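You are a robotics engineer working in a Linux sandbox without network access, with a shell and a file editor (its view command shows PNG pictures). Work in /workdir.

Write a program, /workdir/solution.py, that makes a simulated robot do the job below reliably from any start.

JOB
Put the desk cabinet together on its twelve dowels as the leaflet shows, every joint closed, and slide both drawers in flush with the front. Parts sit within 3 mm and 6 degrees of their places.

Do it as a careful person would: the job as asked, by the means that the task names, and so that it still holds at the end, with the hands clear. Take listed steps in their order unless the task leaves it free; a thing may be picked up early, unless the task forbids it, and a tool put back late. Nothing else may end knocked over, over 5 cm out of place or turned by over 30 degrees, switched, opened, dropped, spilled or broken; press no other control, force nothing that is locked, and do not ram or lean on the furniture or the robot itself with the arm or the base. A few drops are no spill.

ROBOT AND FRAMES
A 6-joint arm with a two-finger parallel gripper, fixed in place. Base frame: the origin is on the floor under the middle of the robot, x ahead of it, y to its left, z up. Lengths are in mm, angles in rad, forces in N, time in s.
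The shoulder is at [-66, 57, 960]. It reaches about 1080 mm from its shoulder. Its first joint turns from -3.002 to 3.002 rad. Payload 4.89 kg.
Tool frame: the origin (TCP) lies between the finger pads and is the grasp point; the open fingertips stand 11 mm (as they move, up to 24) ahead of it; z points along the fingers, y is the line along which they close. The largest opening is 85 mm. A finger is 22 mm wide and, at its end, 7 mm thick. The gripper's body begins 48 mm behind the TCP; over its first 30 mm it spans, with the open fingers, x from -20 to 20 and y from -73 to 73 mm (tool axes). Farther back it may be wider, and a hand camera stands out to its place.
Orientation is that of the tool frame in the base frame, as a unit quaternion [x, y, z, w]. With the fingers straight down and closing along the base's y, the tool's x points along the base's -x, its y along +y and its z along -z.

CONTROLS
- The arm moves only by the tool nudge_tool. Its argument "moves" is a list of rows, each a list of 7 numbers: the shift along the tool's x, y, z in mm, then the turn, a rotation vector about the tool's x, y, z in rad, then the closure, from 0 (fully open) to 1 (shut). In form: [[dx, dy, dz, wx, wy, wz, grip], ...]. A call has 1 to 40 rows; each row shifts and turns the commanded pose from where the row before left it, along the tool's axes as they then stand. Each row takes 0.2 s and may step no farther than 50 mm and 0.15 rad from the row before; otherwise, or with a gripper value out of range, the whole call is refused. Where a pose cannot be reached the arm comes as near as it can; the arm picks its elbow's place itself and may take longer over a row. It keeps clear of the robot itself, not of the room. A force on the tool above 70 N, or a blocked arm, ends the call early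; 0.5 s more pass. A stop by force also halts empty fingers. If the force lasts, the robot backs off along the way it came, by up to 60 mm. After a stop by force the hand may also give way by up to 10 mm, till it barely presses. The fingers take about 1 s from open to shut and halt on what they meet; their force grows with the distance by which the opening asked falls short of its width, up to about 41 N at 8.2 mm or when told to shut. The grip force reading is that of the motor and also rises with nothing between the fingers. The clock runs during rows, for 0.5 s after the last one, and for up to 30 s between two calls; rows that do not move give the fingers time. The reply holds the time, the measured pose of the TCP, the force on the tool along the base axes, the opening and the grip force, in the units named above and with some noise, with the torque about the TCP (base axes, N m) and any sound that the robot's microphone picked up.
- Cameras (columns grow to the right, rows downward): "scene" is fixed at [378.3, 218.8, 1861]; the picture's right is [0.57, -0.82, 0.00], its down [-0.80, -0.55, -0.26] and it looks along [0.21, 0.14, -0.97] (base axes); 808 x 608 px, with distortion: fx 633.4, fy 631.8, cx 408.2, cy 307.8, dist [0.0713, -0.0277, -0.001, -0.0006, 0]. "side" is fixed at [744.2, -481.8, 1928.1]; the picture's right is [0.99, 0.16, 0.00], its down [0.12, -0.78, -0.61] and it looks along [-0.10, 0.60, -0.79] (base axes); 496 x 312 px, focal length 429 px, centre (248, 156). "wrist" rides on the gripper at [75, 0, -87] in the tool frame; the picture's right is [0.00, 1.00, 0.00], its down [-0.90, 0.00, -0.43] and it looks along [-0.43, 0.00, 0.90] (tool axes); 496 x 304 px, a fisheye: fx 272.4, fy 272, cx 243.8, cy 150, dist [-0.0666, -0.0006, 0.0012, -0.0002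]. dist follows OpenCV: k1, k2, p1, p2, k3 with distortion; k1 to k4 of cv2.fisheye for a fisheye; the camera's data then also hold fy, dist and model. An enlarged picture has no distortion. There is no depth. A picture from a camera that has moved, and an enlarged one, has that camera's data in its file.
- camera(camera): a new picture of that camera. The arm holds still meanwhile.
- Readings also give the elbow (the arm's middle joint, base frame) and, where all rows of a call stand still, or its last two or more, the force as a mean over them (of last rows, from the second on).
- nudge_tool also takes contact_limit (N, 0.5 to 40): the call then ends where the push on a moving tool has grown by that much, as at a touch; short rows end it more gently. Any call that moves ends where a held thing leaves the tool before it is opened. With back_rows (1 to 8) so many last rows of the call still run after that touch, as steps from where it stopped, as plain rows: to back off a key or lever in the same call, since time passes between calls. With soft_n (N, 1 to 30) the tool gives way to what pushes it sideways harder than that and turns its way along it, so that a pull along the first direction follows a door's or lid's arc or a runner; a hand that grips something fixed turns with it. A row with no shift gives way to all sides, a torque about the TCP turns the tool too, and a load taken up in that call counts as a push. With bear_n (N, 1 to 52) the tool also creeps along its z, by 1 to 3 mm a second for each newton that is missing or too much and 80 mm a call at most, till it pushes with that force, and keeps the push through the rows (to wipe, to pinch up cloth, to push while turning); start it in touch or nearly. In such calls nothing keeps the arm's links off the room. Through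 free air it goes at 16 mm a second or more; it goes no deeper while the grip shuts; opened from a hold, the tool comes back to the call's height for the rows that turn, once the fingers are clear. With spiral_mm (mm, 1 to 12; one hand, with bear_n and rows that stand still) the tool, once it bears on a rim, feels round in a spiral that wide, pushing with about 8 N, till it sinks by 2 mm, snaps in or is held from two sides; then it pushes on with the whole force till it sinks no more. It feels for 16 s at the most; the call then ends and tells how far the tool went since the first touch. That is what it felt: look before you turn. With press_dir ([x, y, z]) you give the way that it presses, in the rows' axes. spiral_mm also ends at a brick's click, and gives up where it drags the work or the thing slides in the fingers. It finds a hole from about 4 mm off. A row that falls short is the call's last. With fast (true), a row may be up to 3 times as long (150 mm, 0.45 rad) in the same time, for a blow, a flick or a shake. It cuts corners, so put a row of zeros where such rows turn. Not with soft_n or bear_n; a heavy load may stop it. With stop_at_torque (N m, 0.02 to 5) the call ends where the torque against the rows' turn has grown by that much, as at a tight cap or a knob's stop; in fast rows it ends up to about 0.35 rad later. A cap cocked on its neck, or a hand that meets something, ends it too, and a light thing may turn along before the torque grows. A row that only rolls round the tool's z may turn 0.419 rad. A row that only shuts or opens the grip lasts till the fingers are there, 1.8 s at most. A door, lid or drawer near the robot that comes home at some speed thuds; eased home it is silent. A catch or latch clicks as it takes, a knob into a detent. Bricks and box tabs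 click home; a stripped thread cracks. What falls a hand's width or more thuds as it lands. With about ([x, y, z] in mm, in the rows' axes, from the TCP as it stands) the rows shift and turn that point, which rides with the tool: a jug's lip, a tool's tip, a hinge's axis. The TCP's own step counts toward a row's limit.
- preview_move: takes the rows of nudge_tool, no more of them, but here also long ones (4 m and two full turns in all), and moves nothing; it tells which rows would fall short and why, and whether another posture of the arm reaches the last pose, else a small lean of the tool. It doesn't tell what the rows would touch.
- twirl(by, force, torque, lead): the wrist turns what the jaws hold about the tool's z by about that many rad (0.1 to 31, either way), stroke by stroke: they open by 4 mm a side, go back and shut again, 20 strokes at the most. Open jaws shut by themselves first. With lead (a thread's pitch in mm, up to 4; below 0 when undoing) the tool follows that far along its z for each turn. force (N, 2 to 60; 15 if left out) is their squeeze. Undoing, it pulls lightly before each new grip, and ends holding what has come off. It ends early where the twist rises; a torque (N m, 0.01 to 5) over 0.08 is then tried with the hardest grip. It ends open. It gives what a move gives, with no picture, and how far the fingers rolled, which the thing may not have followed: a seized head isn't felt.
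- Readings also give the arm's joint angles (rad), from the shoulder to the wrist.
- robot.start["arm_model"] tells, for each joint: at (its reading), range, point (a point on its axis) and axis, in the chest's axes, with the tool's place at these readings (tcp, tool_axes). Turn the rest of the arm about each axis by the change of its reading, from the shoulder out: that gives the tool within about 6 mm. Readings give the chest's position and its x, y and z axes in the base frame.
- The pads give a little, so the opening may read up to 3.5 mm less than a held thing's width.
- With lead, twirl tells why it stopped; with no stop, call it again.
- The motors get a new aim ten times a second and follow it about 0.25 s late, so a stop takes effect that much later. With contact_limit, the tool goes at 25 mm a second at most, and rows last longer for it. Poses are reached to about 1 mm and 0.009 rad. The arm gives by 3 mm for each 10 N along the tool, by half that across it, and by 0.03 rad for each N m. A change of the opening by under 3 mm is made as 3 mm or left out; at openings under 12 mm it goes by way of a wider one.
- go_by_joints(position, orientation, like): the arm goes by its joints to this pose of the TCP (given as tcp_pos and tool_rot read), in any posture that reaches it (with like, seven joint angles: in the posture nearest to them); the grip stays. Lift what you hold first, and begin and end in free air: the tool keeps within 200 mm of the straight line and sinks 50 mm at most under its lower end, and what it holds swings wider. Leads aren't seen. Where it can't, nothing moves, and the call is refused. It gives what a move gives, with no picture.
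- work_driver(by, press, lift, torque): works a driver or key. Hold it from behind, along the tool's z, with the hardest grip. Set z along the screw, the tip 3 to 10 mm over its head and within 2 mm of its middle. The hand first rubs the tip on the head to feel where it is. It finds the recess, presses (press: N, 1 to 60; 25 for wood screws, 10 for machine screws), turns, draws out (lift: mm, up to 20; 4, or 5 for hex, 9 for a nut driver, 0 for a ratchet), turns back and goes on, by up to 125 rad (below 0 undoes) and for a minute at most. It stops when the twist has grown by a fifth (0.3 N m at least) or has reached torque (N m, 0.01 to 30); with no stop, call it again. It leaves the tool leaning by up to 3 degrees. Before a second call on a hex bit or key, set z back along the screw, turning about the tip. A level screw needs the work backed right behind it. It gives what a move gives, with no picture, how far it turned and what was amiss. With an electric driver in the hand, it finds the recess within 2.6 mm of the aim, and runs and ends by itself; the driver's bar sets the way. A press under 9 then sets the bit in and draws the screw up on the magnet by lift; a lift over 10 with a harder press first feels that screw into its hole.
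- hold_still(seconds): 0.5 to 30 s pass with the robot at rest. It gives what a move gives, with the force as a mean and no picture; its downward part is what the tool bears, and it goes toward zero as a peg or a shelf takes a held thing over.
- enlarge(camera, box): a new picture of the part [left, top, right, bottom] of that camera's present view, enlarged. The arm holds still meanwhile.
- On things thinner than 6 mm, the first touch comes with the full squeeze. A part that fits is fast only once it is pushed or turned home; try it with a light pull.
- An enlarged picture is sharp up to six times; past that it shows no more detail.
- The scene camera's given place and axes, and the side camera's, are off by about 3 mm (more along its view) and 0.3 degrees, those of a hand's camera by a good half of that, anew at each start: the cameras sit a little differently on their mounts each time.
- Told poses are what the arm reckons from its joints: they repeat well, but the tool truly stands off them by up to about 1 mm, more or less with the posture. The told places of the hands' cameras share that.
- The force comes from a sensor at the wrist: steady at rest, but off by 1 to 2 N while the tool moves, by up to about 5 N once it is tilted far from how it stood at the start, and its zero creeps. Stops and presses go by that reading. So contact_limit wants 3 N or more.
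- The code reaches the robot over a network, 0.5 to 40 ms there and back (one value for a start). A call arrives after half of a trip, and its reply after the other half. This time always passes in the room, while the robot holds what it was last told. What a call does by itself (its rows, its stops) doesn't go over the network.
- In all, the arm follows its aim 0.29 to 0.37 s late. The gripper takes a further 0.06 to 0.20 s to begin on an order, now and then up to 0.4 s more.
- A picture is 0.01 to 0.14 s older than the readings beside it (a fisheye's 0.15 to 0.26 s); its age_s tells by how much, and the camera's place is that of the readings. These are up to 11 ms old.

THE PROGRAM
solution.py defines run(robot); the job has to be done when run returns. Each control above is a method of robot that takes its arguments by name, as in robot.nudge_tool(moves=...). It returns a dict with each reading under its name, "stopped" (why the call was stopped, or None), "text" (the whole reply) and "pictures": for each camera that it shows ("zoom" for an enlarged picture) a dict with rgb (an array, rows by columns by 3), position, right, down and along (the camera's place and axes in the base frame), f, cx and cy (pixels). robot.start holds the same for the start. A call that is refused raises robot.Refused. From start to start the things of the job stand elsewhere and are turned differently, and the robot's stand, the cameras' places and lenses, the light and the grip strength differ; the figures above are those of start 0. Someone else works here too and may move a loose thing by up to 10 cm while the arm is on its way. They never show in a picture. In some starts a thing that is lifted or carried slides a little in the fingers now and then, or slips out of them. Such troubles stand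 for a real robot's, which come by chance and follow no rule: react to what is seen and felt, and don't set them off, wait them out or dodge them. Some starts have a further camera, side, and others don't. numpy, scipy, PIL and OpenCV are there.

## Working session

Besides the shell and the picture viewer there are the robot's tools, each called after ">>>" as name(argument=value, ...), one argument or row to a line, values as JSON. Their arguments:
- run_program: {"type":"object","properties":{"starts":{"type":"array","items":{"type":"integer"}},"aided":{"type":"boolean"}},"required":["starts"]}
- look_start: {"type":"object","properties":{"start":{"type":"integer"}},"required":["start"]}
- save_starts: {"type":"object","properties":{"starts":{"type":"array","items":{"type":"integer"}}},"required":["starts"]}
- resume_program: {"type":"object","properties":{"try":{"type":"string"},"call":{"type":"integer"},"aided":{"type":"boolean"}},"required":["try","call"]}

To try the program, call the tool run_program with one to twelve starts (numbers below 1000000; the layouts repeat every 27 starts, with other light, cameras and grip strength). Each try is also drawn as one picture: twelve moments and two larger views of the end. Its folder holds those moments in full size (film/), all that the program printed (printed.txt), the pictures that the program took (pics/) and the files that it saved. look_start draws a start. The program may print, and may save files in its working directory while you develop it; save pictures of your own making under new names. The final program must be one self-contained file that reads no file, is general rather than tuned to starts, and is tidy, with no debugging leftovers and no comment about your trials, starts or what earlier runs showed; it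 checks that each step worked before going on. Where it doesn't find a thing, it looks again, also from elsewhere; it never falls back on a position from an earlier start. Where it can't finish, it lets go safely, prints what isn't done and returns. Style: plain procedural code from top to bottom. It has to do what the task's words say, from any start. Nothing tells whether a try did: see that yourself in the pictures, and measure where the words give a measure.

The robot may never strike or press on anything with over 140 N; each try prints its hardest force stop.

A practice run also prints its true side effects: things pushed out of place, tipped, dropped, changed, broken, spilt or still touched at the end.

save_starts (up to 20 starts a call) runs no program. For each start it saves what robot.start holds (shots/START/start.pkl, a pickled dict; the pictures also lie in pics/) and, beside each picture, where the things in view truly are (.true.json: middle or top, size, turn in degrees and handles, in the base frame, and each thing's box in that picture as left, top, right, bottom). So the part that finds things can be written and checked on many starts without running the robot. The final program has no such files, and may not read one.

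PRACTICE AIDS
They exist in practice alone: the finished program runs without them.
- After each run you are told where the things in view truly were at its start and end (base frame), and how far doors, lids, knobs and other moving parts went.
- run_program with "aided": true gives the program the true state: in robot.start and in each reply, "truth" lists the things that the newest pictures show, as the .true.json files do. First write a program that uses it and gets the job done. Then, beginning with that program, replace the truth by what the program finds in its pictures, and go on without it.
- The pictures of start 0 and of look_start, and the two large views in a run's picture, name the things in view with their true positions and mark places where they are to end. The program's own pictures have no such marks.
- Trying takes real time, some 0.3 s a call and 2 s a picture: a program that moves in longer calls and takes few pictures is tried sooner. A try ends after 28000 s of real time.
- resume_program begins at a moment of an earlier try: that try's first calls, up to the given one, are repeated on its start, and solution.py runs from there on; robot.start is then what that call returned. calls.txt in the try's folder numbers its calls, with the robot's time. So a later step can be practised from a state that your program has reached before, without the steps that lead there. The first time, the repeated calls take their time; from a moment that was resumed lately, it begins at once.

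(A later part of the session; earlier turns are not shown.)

```bash
cd /workdir; cat dev/c_motion.py
```

```text
# ---------------------------------------------------------------- the arm

S = {}          # the robot, its last readings, the commanded pose, the calibration and the things on the desk
FULL_OPENING = 85.3
SHUT = -1.0     # an opening that stands for the hardest grip
ROLL_LIMIT = 3.0


class Trouble(Exception):
    """A step did not work out; its text tells what was seen or felt."""


def learn_arm(start):
    model = start["arm_model"]
    point, axis = np.array(model["point"]) + start["chest position"], np.array(model["axis"])
    tcp = np.array(model["tcp"]) + start["chest position"]
    side = axis[1]
    offset = (point[6] - point[5]) @ -axis[5]
    wrist = point[5] - axis[5] * offset
    links = [np.linalg.norm(np.cross(point[b] - point[a], side)) for a, b in ((1, 3), (3, 4))]
    S.update(shoulder=point[0], upper=links[0], fore=links[1], sideways=(wrist - point[0]) @ side, wrist=offset,
             hand=np.linalg.norm(tcp - wrist), reach=sum(links) - 3)


def posture(T):
    """The arm's coordinates for tool poses: swing, the wrist's place in the arm's plane (out, up), pitch, lean, roll."""
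    x, z = T[..., :3, 0], T[..., :3, 2]
    W = T[..., :3, 3] - S["hand"] * z - S["shoulder"]
    swing = np.arctan2(W[..., 1], W[..., 0]) - np.arcsin(np.minimum(1.0, S["sideways"] / np.hypot(W[..., 0], W[..., 1])))
    out, side = (np.stack([np.cos(a), np.sin(a), 0 * a], -1) for a in (swing, swing + QUARTER))
    e = unit(np.cross(z, side))
    V = W - S["wrist"] * e
    return np.stack([swing, dot(V, out), V[..., 2], np.arctan2(e[..., 2], dot(e, out)), np.arcsin(np.clip(dot(z, side), -1, 1)),
                     np.arctan2(dot(np.cross(x, e), z), -dot(e, x))], -1)


def tool_at(q):
    out, side = np.array([math.cos(q[0]), math.sin(q[0]), 0]), np.array([-math.sin(q[0]), math.cos(q[0]), 0])
    e = math.cos(q[3]) * out + math.sin(q[3]) * np.array(UP)
    z = math.sin(q[4]) * side + math.cos(q[4]) * np.cross(side, e)
    x = -math.cos(q[5]) * e - math.sin(q[5]) * np.cross(z, e)
    p = S["shoulder"] + q[1] * out + [0, 0, q[2]] + S["sideways"] * side + S["wrist"] * e + S["hand"] * z
    return pose(p, R=np.stack([x, np.cross(z, x), z], 1))


def reachable(T, spare=0.0):
    _, out, up, pitch, lean, roll = np.moveaxis(posture(T), -1, 0)
    far = np.hypot(out, up)
    return (far > 250) & (far < S["reach"] - spare) & (pitch > -0.85) & (abs(lean) < 1.15) & (abs(roll) < ROLL_LIMIT - spare / 200)


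def outward(p):
    return unit((np.asarray(p) - S["shoulder"]) * [1, 1, 0])


def distance(p):
    return np.linalg.norm((np.asarray(p) - S["shoulder"])[..., :2], axis=-1)


def bearing(p):
    return math.atan2(*outward(p)[1::-1])


def pointing_down(p, yaw, lean=0.0):
    """The tool at p with its camera on the side opposite to yaw; lean tips the fingers towards yaw."""
    return pose(p, yaw) @ pose(R=np.diag([-1.0, 1.0, -1.0])) @ step([0, 0, 0, 0, -lean, 0])


def raised(T, by):
    return shift(z=by) @ T


def fingertip(opening):
    return math.sqrt(57 ** 2 - (opening / 2 - 6) ** 2) - 33


def hand_boxes(opening):
    tip, w = fingertip(opening), opening / 2
    boxes = [((-19, -42, -98), (19, 42, -48)), ((-38, -38, -190), (38, 38, -96)), ((-56, -18, -125), (-33, 18, -81))]
    for x, y0, y1, z0, z1 in [(11, w, w + 7, tip - 38, tip), (7.5, w, w + 13.5, tip - 41, tip - 5), (15, w, w + 33, tip - 55, tip - 37),
                              (19, min(w, 8) + w / 2, 56 + w / 2, -92, tip - 55)]:
        boxes += [((-x, y0, z0), (x, y1, z1)), ((-x, -y1, z0), (x, -y0, z1))]
    return boxes


def surface(boxes, pitch):
    points = []
    for lo, hi in boxes:
        axes = [np.linspace(a, b, int(math.ceil((b - a) / pitch)) + 1) for a, b in zip(lo, hi)]
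        grid = np.stack(np.meshgrid(*axes, indexing="ij"), -1).reshape(-1, 3)
        points.append(grid[((grid == lo) | (grid == hi)).any(1)])
    return np.concatenate(points)


def gap(points, bodies, radius=0.0):
    """The least distance between the points (or balls) and the bodies."""
    least = 1e3
    low, high = points.min(0), points.max(0)
    for T, lo, hi in bodies:
        middle, half = (lo + hi) / 2, (hi - lo) / 2
        centre = at(T, middle)
        if np.linalg.norm(np.maximum(0, np.maximum(low - centre, centre - high))) - np.linalg.norm(half) - np.max(radius) < min(least, 40):
            d = np.abs((points - centre) @ T[:3, :3]) - half
            least = min(least, (np.linalg.norm(np.maximum(d, 0), axis=1) + np.minimum(d.max(1), 0) - radius).min())
    return least


def arm_balls(T):
    q = posture(T)
    out, side = np.array([math.cos(q[0]), math.sin(q[0]), 0]), np.array([-math.sin(q[0]), math.cos(q[0]), 0])
    far = min(math.hypot(q[1], q[2]), S["reach"])
    rise = math.atan2(q[2], q[1]) + math.acos(np.clip((far ** 2 + S["upper"] ** 2 - S["fore"] ** 2) / (2 * far * S["upper"]), -1, 1))
    elbow = S["shoulder"] + S["upper"] * (math.cos(rise) * out + math.sin(rise) * np.array(UP))
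    V = S["shoulder"] + q[1] * out + [0, 0, q[2]]
    W = T[:3, 3] - S["hand"] * T[:3, 2]
    chain = [elbow, V, V - 25 * side, V + S["sideways"] * side, W, W + 60 * T[:3, 2]]
    return np.concatenate([np.linspace(a, b, 8) for a, b in zip(chain, chain[1:])])


@functools.cache
def skin(opening):
    """Points on the hand and its camera."""
    boxes = hand_boxes(opening)
    return np.concatenate([surface(boxes[3:7], 4), surface(boxes[:3] + boxes[7:] + [((36, -18, -130), (99, 18, -81))], 9)])


def hand_gap(T, opening, bodies):
    """How far the hand and the wrist keep from the bodies."""
    return min(gap(at(T, skin(round(opening))), bodies), gap(arm_balls(T), bodies, 62.0))


def note(reply):
    S.update(reply=reply, tool=pose(reply["tcp_pos"], R=Rotation.from_quat(reply["tool_rot"]).as_matrix()),
             force=np.array(reply["contact_force"], float), opening=reply["gripper_width"])
    return reply


def check_hold():
    stop = S["reply"]["stopped"] or ""
    if held() and S["grip"] == SHUT and ("left the tool" in stop or S["opening"] < held()["grip"]["width"] / 2):
        S.update(aim=S["tool"], adrift=True)
        raise Trouble("the %s slipped in the fingers" % held()["name"])


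def rows_along(poses, stride):
    """Rows from the commanded pose through the poses. Each is rounded as the arm would, and the next makes up for it."""
    rows, here = [], S["aim"]
    closure = 1.0 if S["grip"] == SHUT else round(1 - S["grip"] / FULL_OPENING, 3)
    for goal in poses:
        origin, change = here, inv(here) @ goal
        turn = turn_of(change)
        n = max(1, math.ceil(max(np.linalg.norm(change[:3, 3]) / stride, np.linalg.norm(turn) / (0.003 * stride)) - 0.02))
        for k in range(1, n + 1):
            part = inv(here) @ origin @ step(np.r_[change[:3, 3], turn] * k / n)
            row = np.r_[np.round(part[:3, 3], 1), np.round(turn_of(part), 4)]
            here = here @ step(row)
            rows.append(([float(v) for v in row] + [closure], here))
    return rows


def move(poses, stride=45.0, rest=0, **options):
    """Moves through the poses by at most stride mm a row, then rests for some rows. Tells whether it got there.

    Only a move with options may be stopped on the way; any other stop is trouble."""
    rows = rows_along(poses, stride)
    rows += [([0.0] * 6 + rows[-1][0][6:], rows[-1][1])] * rest
    for first in range(0, len(rows), 40):
        batch = rows[first:first + 40]
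        reply = note(S["robot"].nudge_tool(moves=[row for row, _ in batch], **options))
        S["aim"] = batch[-1][1]
        dbg_move(reply, options) #dbg
        if reply["stopped"] or "bear_n" in options or "out of reach" in reply["text"]:
            S.update(aim=S["tool"], adrift=True)
        check_hold()
        if reply["stopped"] and not options:
            raise Trouble("the arm " + reply["stopped"])
        if reply["stopped"]:
            return False
    return True


def touch(goal, limit=4.0, stride=2.5):
    """Goes slowly and straight towards the goal until the tool meets something. Tells whether it did."""
    start = S["aim"]
    if move([goal], stride, contact_limit=limit):
        return False
    if np.linalg.norm(turn_of(inv(start) @ goal)) < 0.03:
        way = unit((goal - start)[:3, 3])
        S["aim"] = pose(start[:3, 3] + way * ((S["tool"] - start)[:3, 3] @ way), R=goal[:3, :3])
    return True


def press(force, floor, stride=11.0):
    """Pushes straight down with up to that force until the tool is at the height floor, then eases off.

    The arm gives way under the load, outwards and by pitching; the aim leads by as much."""
    start, tare, aside = S["aim"], S["force"], np.zeros(3)
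    out = outward(start[:3, 3])
    for _ in range(10):
        push, level = S["force"] - tare, S["tool"][2, 3]
        load = max(0.0, level - S["aim"][2, 3] + min(0.5 * (force - push[2]), stride))
        aside += 0.1 * push * [1, 1, 0]
        lead = Rotation.from_rotvec(0.0009 * load * np.cross(UP, out)).as_matrix()
        move([pose(np.r_[start[:2, 3], level - load] + aside - 0.13 * load * out, R=lead @ start[:3, :3])], stride / 4, rest=2)
        dbg("       press", round(S["tool"][2, 3] - floor, 2), S["force"] - tare) #dbg
        if S["tool"][2, 3] < floor or (S["force"][2] - tare[2] > 0.9 * force - 1 and level - S["tool"][2, 3] < 0.2):
            break
    move([raised(start, S["tool"][2, 3] - start[2, 3])], 10)


def set_grip(opening, rest=0):
    S["grip"] = opening
    move([S["aim"]], rest=rest)


def anchor(T):
    """Commands the pose outright, so that the commanded pose is known again after a stop. T is where the tool is, in free air."""
    try:
        note(S["robot"].go_by_joints(position=[float(v) for v in T[:3, 3]], like=S["reply"]["joint angles"],
                                     orientation=[float(v) for v in Rotation.from_matrix(T[:3, :3]).as_quat()]))
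        S.update(aim=T, adrift=False)
    except S["robot"].Refused:
        dbg("anchor refused") #dbg
        S["aim"] = S["tool"]
    check_hold()


def within_reach(q):
    q = q.copy()
    q[1] = min(q[1], math.sqrt((S["reach"] - 0.5) ** 2 - q[2] ** 2))
    return q


def route(start, goal, height, radius):
    """Poses from start to goal: up to the height, round within the radius, and down. Gives the three legs."""
    ends = [posture(start), posture(goal)]
    near = abs(ends[0][0] - ends[1][0]) < 0.12 and abs(ends[0][5] - ends[1][5]) < 0.5
    stations = []
    for T, q in zip((start, goal), ends):
        above = within_reach(q + [0, 0, max(0.0, height - T[2, 3]), 0, 0, 0])
        inward = 0.0 if near else max(0.0, distance(tool_at(above)[:3, 3]) - radius)
        stations.append([q, above, above - [0, inward, 0, 0, 0, 0]])
    stations = stations[0] + stations[1][::-1]
    legs = []
    for k, (a, b) in enumerate(zip(stations, stations[1:])):
        n = math.ceil(np.max(np.abs(b - a) / [0.045, 40, 40, 0.09, 0.09, 0.125]) - 0.02)
        legs.append([])
        for i in range(1, n + 1):
            q = a + (b - a) * i / n
            if k in (0, 4):
                q[1] = max(a[1], b[1])
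            if k == 2:
                q[2] += max(0.0, height - tool_at(q)[2, 3])
            legs[k].append(tool_at(within_reach(q)))
    return legs[0], legs[1] + legs[2] + legs[3], legs[4] + [goal]


# ---------------------------------------------------------------- taking pictures

def wrist_view(points):
    """An enlarged wrist picture that holds the points."""
    lens = S["lens"]
    Q = at(inv(S["tool"] @ S["eye"]), points)
    q = np.clip(Q[:, :2] / np.maximum(Q[:, 2:], 10), [-0.95, -0.95], [0.95, 0.62])
    middle, half = (q.min(0) + q.max(0)) / 2, max(0.152, (q.max(0) - q.min(0)).max() / 2 + 0.02)
    middle[1] = np.clip(middle[1], -0.55, 0.5)
    ends = middle + [[-half, 0], [half, 0]]
    r = np.linalg.norm(ends, axis=1, keepdims=True) + 1e-9
    angle = np.arctan(r)
    uv = ends / r * angle * (1 + lens["dist"][0] * angle ** 2) * lens["f"] + [lens["cx"], lens["cy"]]
    height, width = lens["rgb"].shape[:2]
    box = np.clip([uv[0, 0], uv[:, 1].min() - 5, uv[1, 0], uv[:, 1].max() + 5], 0, [width, height] * 2)
    picture = S["robot"].enlarge(camera="wrist", box=[int(round(v)) for v in box])["pictures"]["zoom"]
    view = as_view(picture, S["mount"])
    view["tool"] = view["T"] @ inv(S["mount"]) @ inv(S["eye"])
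    view["hand"] = solids(dict(boxes=hand_boxes(S["opening"])), view["tool"], 1.0)
    view["rgb"] = picture["rgb"] #dbg
    return view


def scene_view(points=None):
    """The scene camera's picture, or an enlarged part of it that holds the points."""
    if points is None:
        picture = S["robot"].camera(camera="scene")["pictures"]["scene"]
    else:
        uv = project(S["overview"], points)
        middle, half = (uv.min(0) + uv.max(0)) / 2, np.maximum((uv.max(0) - uv.min(0)) / 2 + 6, [68, 51])
        height, width = S["overview"]["img"].shape[:2]
        box = np.clip(np.r_[middle - half, middle + half], [0, 0, 20, 20], [width - 20, height - 20, width, height])
        picture = S["robot"].enlarge(camera="scene", box=[int(v) for v in box])["pictures"]["zoom"]
    view = as_view(picture)
    view["T"] = S["scene_error"] @ view["T"]
    view["rgb"] = picture["rgb"] #dbg
    return view


def viewpoint(point, yaw, lean, far):
    """The tool pose from which the wrist camera sees the point well ahead of the fingers, from that far."""
    T = pointing_down((0, 0, 0), yaw, lean)
    T[:3, 3] = point - at(T, S["eye"][:3, 3] + far * np.array([-0.28, 0, 0.96]))
    return tool_at(within_reach(posture(T)))
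```

```bash
cd /workdir; cat dev/d_world.py | sed -n 1,260p
```

```text
# ---------------------------------------------------------------- the things on the desk
# A thing is a dict with its name, shape and pose T. One that sits in another (its host) or in the hand has its pose there as seat.
# A thing that is lost has no pose, only a trail: the places where it was last, or over which it was carried.
# If the hand itself left it somewhere, it also has the pose that was meant for it.

ROUGH = [5, 5, 2, 0.002, 0.002, 0.1]       # slacks for a fit: on the desk at an unknown height,
FLAT = [5, 5, 0.4, 0.002, 0.002, 0.1]      # on the measured desk,
PLAY = [1, 1, 0.3, 0.004, 0.004, 0.02]     # in a seat,
FREE = [5, 5, 5, 0.1, 0.1, 0.1]            # and lying anyhow
PATCH = 190.0                              # half the side of a patch of the desk that is searched in one picture


def add_thing(name, shape, host=None, seat=None):
    S["things"].append(dict(name=name, shape=shape, T=None, trail=None, meant=None, host=host, seat=seat))


def named(name):
    return next(thing for thing in S["things"] if thing["name"] == name)


def guests(host):
    return [thing for thing in S["things"] if thing["host"] == host["name"]]


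def held():
    return next((thing for thing in S["things"] if thing["host"] == "hand"), None)


def lost():
    return [thing for thing in S["things"] if not thing["host"] and thing["T"] is None]


def pose_of(thing):
    if thing["host"] == "hand":
        return S["tool"] @ thing["seat"]
    if not thing["host"]:
        return thing["T"]
    T = pose_of(named(thing["host"]))
    return None if T is None else T @ thing["seat"]


def known(thing):
    if pose_of(thing) is None:
        raise Trouble("the %s was not found" % thing["name"])
    return pose_of(thing)


def lose(thing, why, meant=None):
    """Forgets where the thing is, so that the next survey searches for it. Gives the trouble to raise."""
    here = pose_of(thing)[:3, 3]
    before = thing["T"][:3, 3] if thing is held() else here
    trail = np.linspace(here, before, 1 + round(np.linalg.norm((here - before)[:2]) / PATCH))
    thing.update(trail=trail * [1, 1, 0] + [0, 0, S["desk"]], meant=meant, host=None, T=None)
    return Trouble("the %s %s" % (thing["name"], why))


def whole(host, but=()):
    """The shape of a thing together with what sits in it."""
    inside = [guest for guest in guests(host) if not any(guest is other for other in but)]
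    seats = [guest["seat"][:3, 3] for guest in inside]
    even = all(any(np.linalg.norm(p * [-1, -1, 1] - q) < 3 for q in seats) for p in seats)
    return dict(joined([(host["shape"], np.eye(4))] + [(guest["shape"], guest["seat"]) for guest in inside]),
                period=host["shape"]["period"] if even else 2 * math.pi)


def bodies(but=(), grow=0.0):
    """The bodies of all things whose place is known, but for the given ones and what sits in them."""
    left_out = [thing["name"] for thing in but if thing]
    return [body for thing in S["things"] if thing["name"] not in left_out and thing["host"] not in left_out and pose_of(thing) is not None
            for body in solids(thing["shape"], pose_of(thing), grow)]


def in_the_way(thing):
    """The bodies that may hide the thing."""
    return bodies([thing, held()]) + (solids(whole(held()), pose_of(held()), 2) if held() else [])


def desk_body():
    return [(shift(z=S["desk"]), np.array([330.0, -800, -50]), np.array([1500.0, 1300, 0]))]


def extent(thing, margin=0.0):
    return corners(solids(whole(thing), pose_of(thing), margin))


def middle_of(shape, T):
    box = corners(solids(shape, np.eye(4)))
    return at(T, (box.min(0) + box.max(0)) / 2)


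def points_on(shape, T, pitch):
    return np.concatenate([at(place, surface([(lo, hi)], pitch)) for place, lo, hi in solids(shape, T)])


def rests_of(shape):
    return [step(rest) for rest in shape.get("rests", [STANDING])]


def flips_of(shape):
    return [about(middle_of(shape, np.eye(4)), math.pi * np.array(axis)) for axis in shape.get("flips", [])]


def rest_of(thing):
    """The number of the rest that comes nearest to how the thing lies."""
    return int(np.argmin([tilt_of(known(thing) @ inv(rest)) for rest in rests_of(thing["shape"])]))


def neighbours(thing, having):
    """The other things on the desk whose shapes have that entry."""
    return [other for other in S["things"] if other is not thing and not other["host"] and other["T"] is not None and having in other["shape"]]


def clearance_map(taken, rim=15):
    """For each place of the desk's chart: how far it lies, seen from above, from the bodies and from a rim along the desk's edge."""
    chart = S["chart"]
    free = ~covered(chart, taken) & ndimage.binary_erosion(chart["desk"], iterations=round(rim / chart["cell"]))
    return cv2.distanceTransform(free.astype(np.uint8), cv2.DIST_L2, 5) * chart["cell"]


# ---------------------------------------------------------------- getting about

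def ways_round(goal, height):
    """Routes to the goal, from the handiest on. A load goes over the desk, and round open drawers, as far as it can."""
    low = [route(S["aim"], goal, height + extra, radius) for extra, radius in ((0, 850), (0, 820), (15, 790), (15, 760), (40, 720))]
    if held():
        drawers = [body for other in neighbours(held(), "tips") if other["shape"] is DRAWER for body in solids(DRAWER, other["T"], 10)]
        clearance = clearance_map(drawers, 40)
        low.sort(key=lambda legs: sum(max(0, 30 - read_off(S["chart"], clearance, T[:3, 3])) for T in legs[1]) // 30)
    return low + [route(S["aim"], goal, height + 130, 720)]


def travel(goal, rest=3):
    """Goes to the goal over the top of everything on the desk, and clear of the leaflet."""
    load = held()
    points = np.concatenate([skin(85)[::7]] + ([points_on(whole(load), load["seat"], 25)] if load else []))
    tops = [corners([body])[:, 2].max() for body in bodies([load, named("leaflet")])]
    tops += [S["desk"] + 75] + [S["desk"] + 135 for _ in lost()]
    between = [tool_at(q) for q in np.linspace(posture(S["aim"]), posture(goal), 7)]
    height = max(tops) + 18 + max([T[2, 3] - at(T, points)[:, 2].min() for T in between] + [fingertip(0)])
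    others = bodies([load])
    for up, across, down in ways_round(goal, height):
        if all(gap(at(T, points), others) > 12 and gap(arm_balls(T), others, 62.0) > 0 for T in across[::2]):
            break
    if S["adrift"]:
        move([S["aim"]] + up + across, rest=1)
        anchor(S["aim"])
        up = across = []
    move(up + across + down, rest=rest)
    if np.linalg.norm((S["tool"] - goal)[:3, 3]) > 8:
        raise Trouble("the arm did not get to where it was sent")


def park():
    """Swings the arm out of the scene camera's sight of the desk."""
    eye = S["overview"]["T"][:3, 3]
    spots = np.array([[x, y, S["desk"]] for x in range(350, 1200, 60) for y in range(-250, 950, 60) if x + 0.9 * y > 680], float)
    rays = unit(spots - eye)
    now = posture(S["aim"])
    options = []
    for swing in (-1.3, -1.0, 1.3, 1.6):
        T = tool_at(np.array([swing, 400, 290, 0, 0, now[5] if held() else 0]))
        clearance = np.linalg.norm(np.cross((arm_balls(T) - eye)[:, None], rays[None]), axis=2).min()
        options.append((min(clearance, 130) - 10 * abs(swing - now[0]), T))
    travel(max(options, key=lambda option: option[0])[1])


def view_of(point, yaw, far):
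    """Goes to where the wrist camera sees the point from that far, looking towards yaw or nearly so."""
    others = bodies([held()]) + desk_body()
    load = points_on(whole(held()), held()["seat"], 15) if held() else np.zeros((1, 3))
    for more, turn, lean in itertools.product((0, 60, 130), (0, 0.35, -0.35, 0.8, -0.8), (0.25, 0)):
        T = viewpoint(point, yaw + turn, lean, far + more)
        if reachable(T) and min(hand_gap(T, S["opening"], others), gap(at(T, load), others)) > 15:
            return travel(T)
    raise Trouble("the hand finds no room to look")


# ---------------------------------------------------------------- finding things

LEANS = [(0, 0, 0)] + [(a * x, a * y, 0) for a in (0.25, 0.5, 0.75) for x, y in ((1, 0), (-1, 0), (0, 1), (0, -1))]


def search_desk(thing, chart):
    """The pose of a thing that stands anywhere on the desk between the other things, or None."""
    shape, others = whole(thing), bodies([thing])
    found = candidates(chart, shape, chart["desk"] & ~covered(chart, bodies([thing], 6)), 3)
    best = max((fit([chart["view"]], shape, T, ROUGH, (6, 6, 0, 0, 0, 0.08), others) for _, T in found), key=trust)
    T = best[0]
    if shape["period"] > math.pi:
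        view = scene_view(corners(solids(shape, T, 15)))
        T = max((fit([view], shape, T @ pose(yaw=yaw), ROUGH, (6, 6, 0, 0, 0, 0.05), others) for yaw in (0, math.pi)), key=trust)[0]
    dbg("  found", thing["name"], T[:3, 3], round(math.degrees(yaw_of(T))), round(best[1], 2), round(trust(best), 2)) #dbg
    return pose(np.r_[T[:2, 3], S["desk"]], yaw_of(T)) if trust(best) > 0.55 else None


def pass_over_known(view):
    """Marks the edges in a picture that the hand and the known things account for, so that a search passes them over."""
    fresh = np.ones(view["img"].shape[:2], np.float32)
    blanks = view["hand"] + (solids(whole(held()), pose_of(held()), 2) if held() else [])
    for thing in S["things"]:
        if thing["host"] or thing["T"] is None:
            continue
        if thing["shape"] is LEAFLET:
            blanks = blanks + solids(LEAFLET, thing["T"], 4)
        for m in fit_along(pose(thing["T"][:3, 3]), [view], whole(thing), thing["T"], ROUGH, None, bodies([thing]))[2]:
            halves = m["normal"][:, ::-1] * [1, -1] * 2.2 * m["scale"]
            ends = np.round(np.stack([m["uv"] - halves, m["uv"] + halves], 1)).astype(np.int32)
            cv2.polylines(fresh, list(ends), False, 0, int(2 + 1.2 * m["scale"]))
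    for box in (corners([body]) for body in blanks):
        if at(inv(view["T"]), box)[:, 2].min() > 5:
            cv2.fillConvexPoly(fresh, cv2.convexHull(np.round(project(view, box)).astype(np.int32)), 0)
    return dict(view, fresh=fresh)


def sight_axes(view, point):
    """A frame at the point whose z runs to the camera."""
    z = unit(view["T"][:3, 3] - point)
    x = unit(np.cross(Y, z))
    return pose(point, R=np.stack([x, np.cross(z, x), z], 1))


def on_top(shape, T, view, others):
    """The pose moved along the line of sight until it is neither in the other things nor mostly behind them."""
    eye, points = view["T"][:3, 3], points_on(shape, T, 8)
    way = unit(eye - middle_of(shape, T))
    for far in range(0, 130, 4):
        if gap(points + far * way, others) > -4 and hidden(eye, points + far * way, others).mean() < 0.6:
            return pose(far * way) @ T
    return T


def guesses(thing, view, spot):
    """How a lost thing may lie round the spot, going by one picture. Each guess has its evidence and its line of sight."""
    shape, others = whole(thing), bodies([thing])
    chart = chart_of(view, S["desk"], spot - PATCH, spot + PATCH, 1.5, view["T"][:3, 3] - spot)
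    free = read_off(S["chart"], S["chart"]["desk"], np.stack([chart["x"], chart["y"]], -1))
    rough = []
    for rest, lean in itertools.product(rests_of(thing["shape"]), LEANS if "rests" in thing["shape"] else LEANS[:1]):
        lie = step([0, 0, 0, *lean]) @ rest
        lie = raised(lie, corners(solids(shape, rest))[:, 2].min() - corners(solids(shape, lie))[:, 2].min())
        found = candidates(chart, dict(joined([(shape, lie)]), period=shape["period"]), free, 1 if any(lean) else 3)
        rough += [(merit * (1 if any(lean) else 1.2), T @ lie) for merit, T in found if merit > 0]
    rough = [T for _, T in sorted(rough, key=lambda pair: -pair[0])[:12]]
    rough += [T @ pose(yaw=math.pi) for T in rough[:2] if shape["period"] > math.pi]
    fits = []
    for T in rough:
        for start in (T, on_top(shape, T, view, others)):
            fits.append(fit_along(sight_axes(view, middle_of(shape, start)), [view], shape, start, FREE, (3, 3, 0, 0, 0, 0.05), others))
    fits = sorted((result for result in fits if trust(result) > 0.4), key=evidence, reverse=True) #dbg
    for r in fits[:3]: dbg("    guess", thing["name"], middle_of(shape, r[0]), r[0][2, :3] * 100, round(r[1], 2), round(trust(r), 2), round(evidence(r))) #dbg
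    dbg_fit("guess " + thing["name"], view, [(shape, r[0]) for r in fits[:1]], others) #dbg
    return [dict(T=result[0], evidence=evidence(result), axes=sight_axes(view, middle_of(shape, result[0]))) for result in fits if trust(result) > 0.4]


def settled(shape, T):
    """The pose flipped to come nearest to one of the shape's rests, and put exactly on the desk if it is nearly there."""
    T = min((T @ flip for flip in [np.eye(4)] + flips_of(shape)), key=lambda T: min(tilt_of(T @ inv(rest)) for rest in rests_of(shape)))
    if shape is DOWEL:
```

```bash
cd /workdir; cat dev/d_world.py | sed -n 260,500p
```

```text
    if shape is DOWEL:
        x = unit(np.cross(UP, T[:3, 2]) + [1e-6, 0, 0])
        T = pose(T[:3, 3], R=np.stack([x, np.cross(T[:3, 2], x), T[:3, 2]], 1))
    for rest in rests_of(shape):
        middle = middle_of(shape, T)
        level = pose(np.r_[middle[:2], S["desk"]], yaw_of(T @ inv(rest)))
        level = level @ pose(-middle_of(shape, rest) * [1, 1, 0]) @ rest
        box = corners(solids(shape, np.eye(4)))
        if np.abs(at(level, box) - at(T, box)).max() < 2.2:
            return level
    return T


def fit_rack(rack, T, views):
    """Fits the rack by itself from near T, and then its panels, which can slide along their slots and lean in them.

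    Gives the fit of the whole. If that is good, the panels keep their new seats."""
    others, panels = in_the_way(rack), guests(rack)
    seats = [panel["seat"] for panel in panels]

    def hiding(but=None):
        return others + [body for panel in panels if panel is not but for body in solids(PANEL, T @ panel["seat"], 1)]

    def fit_in_slot(panel):
        slot = T @ pose(RACK_SEATS[int(panel["seat"][1, 3] > 0)])
        lean = math.atan(panel["seat"][2, 1] / panel["seat"][1, 1])
        starts = [slot @ step([0, 0, 0, turn - lean, 0, 0]) @ inv(slot) @ T @ panel["seat"] for turn in (0, -RACK_PLAY, RACK_PLAY)]
        slack, span, front = [5, 0.5, 0.3, 0.02, 0.004, 0.004], (28, 0, 0, 0.02, 0, 0), hiding(panel) + solids(RACK, T)
        seen, score, matches = max((fit_along(slot, views, PANEL, start, slack, span, front) for start in starts), key=evidence)
        dbg("    in rack", panel["name"], (inv(T) @ seen @ inv(panel["seat"]))[:3, 3], 1000 * turn_of(inv(T) @ seen @ inv(panel["seat"])), round(score, 2)) #dbg
        if score > 0.5:
            panel["seat"] = inv(T) @ seen
        return score > 0.45 or not matches

    for span in ((16, 16, 0, 0, 0, 0.1), None):
        alone = fit(views, RACK, T, PLAY, span, hiding())
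        T = alone[0]
        missing = [panel for panel in panels if not fit_in_slot(panel)]
    dbg("    rack alone", round(trust(alone), 2), round(evidence(alone))) #dbg
    if len(missing) == 1 and trust(alone) > 0.72 and evidence(alone) > 35 * len(views):
        missing[0].update(host=None, T=T @ missing[0]["seat"])
        raise lose(missing[0], "is not in the rack")
    result = fit(views, whole(rack), T, FLAT, None, others)
    if result[1] < 0.6:
        for panel, seat in zip(panels, seats):
            panel["seat"] = seat
    return result


def inspect(thing, guessed):
    """Looks from two sides at the place of these guesses. Gives how far the best fit can be trusted, and its pose."""
    shape, others = whole(thing), in_the_way(thing)
    spot = guessed[0]["axes"][:3, 3]
    views = []
    for turn in (0.9, -0.9):
        thing["T"] = guessed[0]["T"]
        try:
            view_of(spot, bearing(spot) + turn, 250)
        finally:
            thing["T"] = None
        views.append(pass_over_known(wrist_view(corners(solids(shape, guessed[0]["T"], 28)))))
    fits = []
    for guess in guessed[:8]:
        result = [guess["T"]]
        for span in ((4, 4, 22, 0, 0, 0), (1.5, 1.5, 3, 0.12, 0.12, 0.04), None):
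            result = fit_along(pose(middle_of(shape, result[0]), R=guess["axes"][:3, :3]), views, shape, result[0], FREE, span, others)
        fits.append(result)
    best = max(fits, key=evidence)
    if thing["shape"] is RACK and guests(thing) and trust(best) < 0.75:
        best = max(best, fit_rack(thing, pose(np.r_[best[0][:2, 3], S["desk"]], yaw_of(best[0])), views), key=trust)
        shape = whole(thing) #dbg
    dbg("    inspected", thing["name"], middle_of(shape, best[0]), best[0][2, :3] * 100, round(best[1], 2), round(trust(best), 2), [round(evidence(r)) for r in fits]) #dbg
    for view in views: dbg_fit("inspect " + thing["name"], view, [(shape, best[0])], others) #dbg
    return trust(best), settled(thing["shape"], best[0])


def hunt(thing):
    """Searches for a lost thing where it was left, then patch by patch, first along its trail, with both cameras."""
    if thing["meant"] is not None:
        middle = middle_of(thing["shape"], thing["meant"])
        sure, T = inspect(thing, [dict(T=about(middle, 0.6 * np.array(lean)) @ thing["meant"], axes=pose(middle)) for lean in LEANS[:5]])
        if sure > 0.48:
            return T
    desk = np.array([(x, y, S["desk"]) for x in range(350, 1200, 240) for y in range(-450, 1000, 240)], float)
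    desk = desk[read_off(S["chart"], ndimage.binary_dilation(S["chart"]["desk"], iterations=20), desk)]
    best = (0.55 if S["troubles"] < 3 else 0.45, None)
    for spots, close in itertools.product([desk] if thing["trail"] is None else [thing["trail"], desk], (False, True)):
        guessed = []
        if not close:
            park()
        for spot in spots:
            patch = spot + np.array([(x, y, 0) for x in (-150, 150) for y in (-150, 150)])
            if close:
                view_of(spot, bearing(spot), 360)
            guessed += guesses(thing, pass_over_known(wrist_view(patch) if close else scene_view(patch)), spot)
        guessed.sort(key=lambda guess: -guess["evidence"])
        for _ in range(min(len(guessed), 4, 1 + len(spots))):
            near = [np.linalg.norm((guess["axes"] - guessed[0]["axes"])[:3, 3]) < 45 for guess in guessed]
            if guessed:
                best = max(best, inspect(thing, list(itertools.compress(guessed, near))), key=lambda found: found[0])
            if best[0] > (0.6 if close else 0.7):
                return best[1]
            guessed = [guess for guess, tried in zip(guessed, near) if not tried]
    return best[1]


def still_there(thing, view):
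    result = fit_along(pose(thing["T"][:3, 3]), [view], whole(thing), thing["T"], ROUGH, (4, 4, 0, 0, 0, 0.03), bodies([thing]))
    dbg("  check", thing["name"], result[0][:3, 3] - thing["T"][:3, 3], round(result[1], 2)) #dbg
    return result[1] > 0.6 or not result[2]


def survey():
    """Checks in a scene picture where the things on the desk are, and searches for those that are not there."""
    park()
    S["overview"] = view = scene_view()
    S["chart"] = desk_map(view, S["desk"])
    for thing in S["things"]:
        if not thing["host"] and thing["T"] is not None:
            if not still_there(thing, view) and not still_there(thing, scene_view(extent(thing, 25))):
                lose(thing, "has moved")
    for thing in lost():
        if thing["trail"] is None:
            thing["T"] = search_desk(thing, S["chart"])
    for thing in lost():
        thing["T"] = hunt(thing)


def calibrate():
    """Looks at the base from several sides and solves for the wrist camera's true mount and the desk's height."""
    base = named("base")
    rough = T = known(base)
    sights = []
    for yaw, lean, far in [(0, 0.5, 270), (1.3, 0.3, 300), (2.4, 0, 270), (0.6, 0, 300), (-1.3, 0.3, 300), (-2.6, 0, 270)]:
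        travel(viewpoint(at(T, (0, 0, BASE_TOP)), bearing(T[:3, 3]) + yaw, lean, far))
        view = wrist_view(corners(solids(BASE, T, 14)))
        seen, score, matches = fit([view], BASE, T, [5, 5, 5, 0.02, 0.02, 0.1], (14, 14, 6, 0, 0, 0.03), bodies([base]))
        dbg("cal", seen[:3, 3], turn_of(seen) * 1000, round(score, 2)) #dbg
        if score < 0.65 or np.linalg.norm(seen[:2, 3] - T[:2, 3]) > (12 if sights else 20):
            base.update(T=None, trail=None)
            raise Trouble("the base is not where it was seen")
        sights += matches
        T = pose(seen[:3, 3], yaw_of(seen))

    def misfit(x):
        place = T @ step([x[0], x[1], x[2], 0, 0, x[3]])
        errors = [x[4:] / np.repeat([0.7, 0.0012], 3)]
        for m in sights:
            view = dict(m["view"], T=m["view"]["T"] @ step(x[4:]))
            errors.append(np.sqrt(m["vote"]) * dot(project(view, at(place, m["P"])) - m["uv"], m["normal"]))
        return np.concatenate(errors)

    x = optimize.least_squares(misfit, np.zeros(10), x_scale="jac").x
    if np.sqrt(np.mean(misfit(x) ** 2)) > 1.2:
        base.update(T=None, trail=None)
        raise Trouble("the pictures of the base do not agree")
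    base["T"] = T @ step([x[0], x[1], x[2], 0, 0, x[3]])
    S.update(mount=step(x[4:]), desk=base["T"][2, 3], scene_error=pose(base["T"][:3, 3] - rough[:3, 3]))
    for thing in S["things"]:
        if thing["T"] is not None and thing is not base:
            thing["T"] = S["scene_error"] @ thing["T"]
    dbg("calibrated", base["T"][:3, 3], math.degrees(yaw_of(base["T"])), x[4:7], x[7:] * 1000, "rms", np.sqrt(np.mean(misfit(x) ** 2))) #dbg


def look(thing):
    """Corrects, by a wrist picture from here, the pose of a thing on the desk. Gives the picture."""
    view = wrist_view(extent(thing, 14))
    shifty = [guest for guest in guests(thing) if "tips" in thing["shape"] or thing["shape"] is BASE and guest["shape"] in (PANEL, DRAWER)]
    shape = whole(thing, shifty)
    others = in_the_way(thing) + [body for guest in shifty for body in solids(guest["shape"], pose_of(guest), 1)]
    score = -1.0
    for span, gain in ((None, 0), ((4, 4, 0, 0, 0, 0.03), 0.03), ((24, 24, 0, 0, 0, 0.2), 0.08)):
        if score + 2.5 * gain < 1:
            tried = fit_along(pose(np.r_[thing["T"][:2, 3], S["desk"]]), [view], shape, thing["T"], FLAT, span, others)
            dbg("  look", thing["name"], tried[0][:3, 3] - thing["T"][:3, 3], round(1000 * yaw_of(tried[0] @ inv(thing["T"]))), round(tried[1], 2)) #dbg
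            if tried[1] > score + gain:
                T, score, _ = tried
    if thing["shape"] is RACK and guests(thing) and score < 0.72:
        T, score = max((T, score), fit_rack(thing, thing["T"], [view])[:2], key=lambda found: found[1])
        shape = whole(thing) #dbg
        dbg("  rack and panels", T[:3, 3] - thing["T"][:3, 3], round(score, 2)) #dbg
    dbg_fit(thing["name"], view, [(shape, T)], others) #dbg
    if score < (0.5 if shifty and "tips" in thing["shape"] else 0.58):
        raise lose(thing, "is not where it was seen")
    thing["T"] = pose(np.r_[T[:2, 3], thing["T"][2, 3]], yaw_of(T @ inv(thing["T"]))) @ pose(R=thing["T"][:3, :3])
    return view


def look_in_seat(thing, view, slack=PLAY, span=(2, 2, 0, 0, 0, 0.03)):
    """Corrects the pose of a thing in its host by a picture. Tells whether the picture shows it there."""
    T, score, _ = fit([view], thing["shape"], pose_of(thing), slack, span, in_the_way(thing))
    dbg("  seat", thing["name"], (inv(pose_of(thing)) @ T)[:3, 3], 1000 * turn_of(inv(pose_of(thing)) @ T), round(score, 2)) #dbg
    if score > 0.5:
        change = inv(named(thing["host"])["T"]) @ T @ inv(thing["seat"])
        for part in [thing] + [other for other in guests(named(thing["host"])) if other.get("stands on") == thing["name"]]:
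            part["seat"] = change @ part["seat"]
    return score > 0.5


def look_at_parts(host, parts, view, span=(2, 2, 0, 0, 0, 0.03)):
    """Corrects by a picture how the host itself stands, and then these parts, which have play in it."""
    others = in_the_way(host) + [body for guest in guests(host) for body in solids(guest["shape"], pose_of(guest))]
    T, score, _ = fit([view], host["shape"], host["T"], PLAY, None, others)
    dbg("  base alone", (inv(host["T"]) @ T)[:3, 3], round(1000 * yaw_of(inv(host["T"]) @ T)), round(score, 2)) #dbg
    if score > 0.5:
        host["T"] = pose(np.r_[T[:2, 3], S["desk"]], yaw_of(T))
    for part in parts:
        look_in_seat(part, view, span=span)


def edge_on(thing):
    """Whether the held thing is a panel between the pads, of which the wrist camera sees only the edges."""
    return thing["shape"] is PANEL and thing["grip"]["width"] < 10


def look_in_hand(least=0.7):
    """Corrects how the held thing sits in the fingers; it may have slid along the pads or turned between them.

    Gives False for a panel that seems to have done so, by a score under the least; a picture of its edges does not tell how."""
    thing = held()
    view = wrist_view(extent(thing, 10))
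    T, closing = view["tool"] @ thing["seat"], view["tool"][:3, 1]
    level = unit(np.cross(UP, closing))
    pads = pose(at(view["tool"], (0, 0, 12)), R=np.stack([level, closing, np.cross(level, closing)], 1))
    shape, across = (HELD_DOWEL, 0) if thing["shape"] is DOWEL else (HELD_PANEL, 0) if edge_on(thing) else (whole(thing), 1)
    sag = 0.02 if thing["shape"] is DRAWER else 0.004
    score = -1.0
    for slide, swing, gain in ((0, 0, 0), (26, 0.02, 0.05), (9, 0.25, 0.06), (26, 0.6, 0.15))[:1 if edge_on(thing) else 4]:
        if score + 2.5 * gain < 1:
            slack = [0.1 + 2 * across, 0.3, 2, sag, 0.05, 0.004] if slide else [0.1 + 0.3 * across, 0.3, 0.4, sag, 0.01, 0.004]
            tried = fit_along(pads, [view], shape, T, slack, ((4 + 20 * swing) * across, 0, slide, 0, swing, 0) if slide else None, bodies([thing]))
            dbg("  in hand", thing["name"], (inv(pads) @ tried[0] @ inv(T) @ pads)[:3, 3], 1000 * turn_of(inv(pads) @ tried[0] @ inv(T) @ pads), round(tried[1], 2)) #dbg
            if tried[1] > score + 1.6 * gain:
                seen, score, _ = tried
    dbg_fit("held " + thing["name"], view, [(shape, seen)], bodies([thing])) #dbg
    if score > 0.45:
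        thing["seat"] = inv(view["tool"]) @ seen
    return score > least or not edge_on(thing)
```

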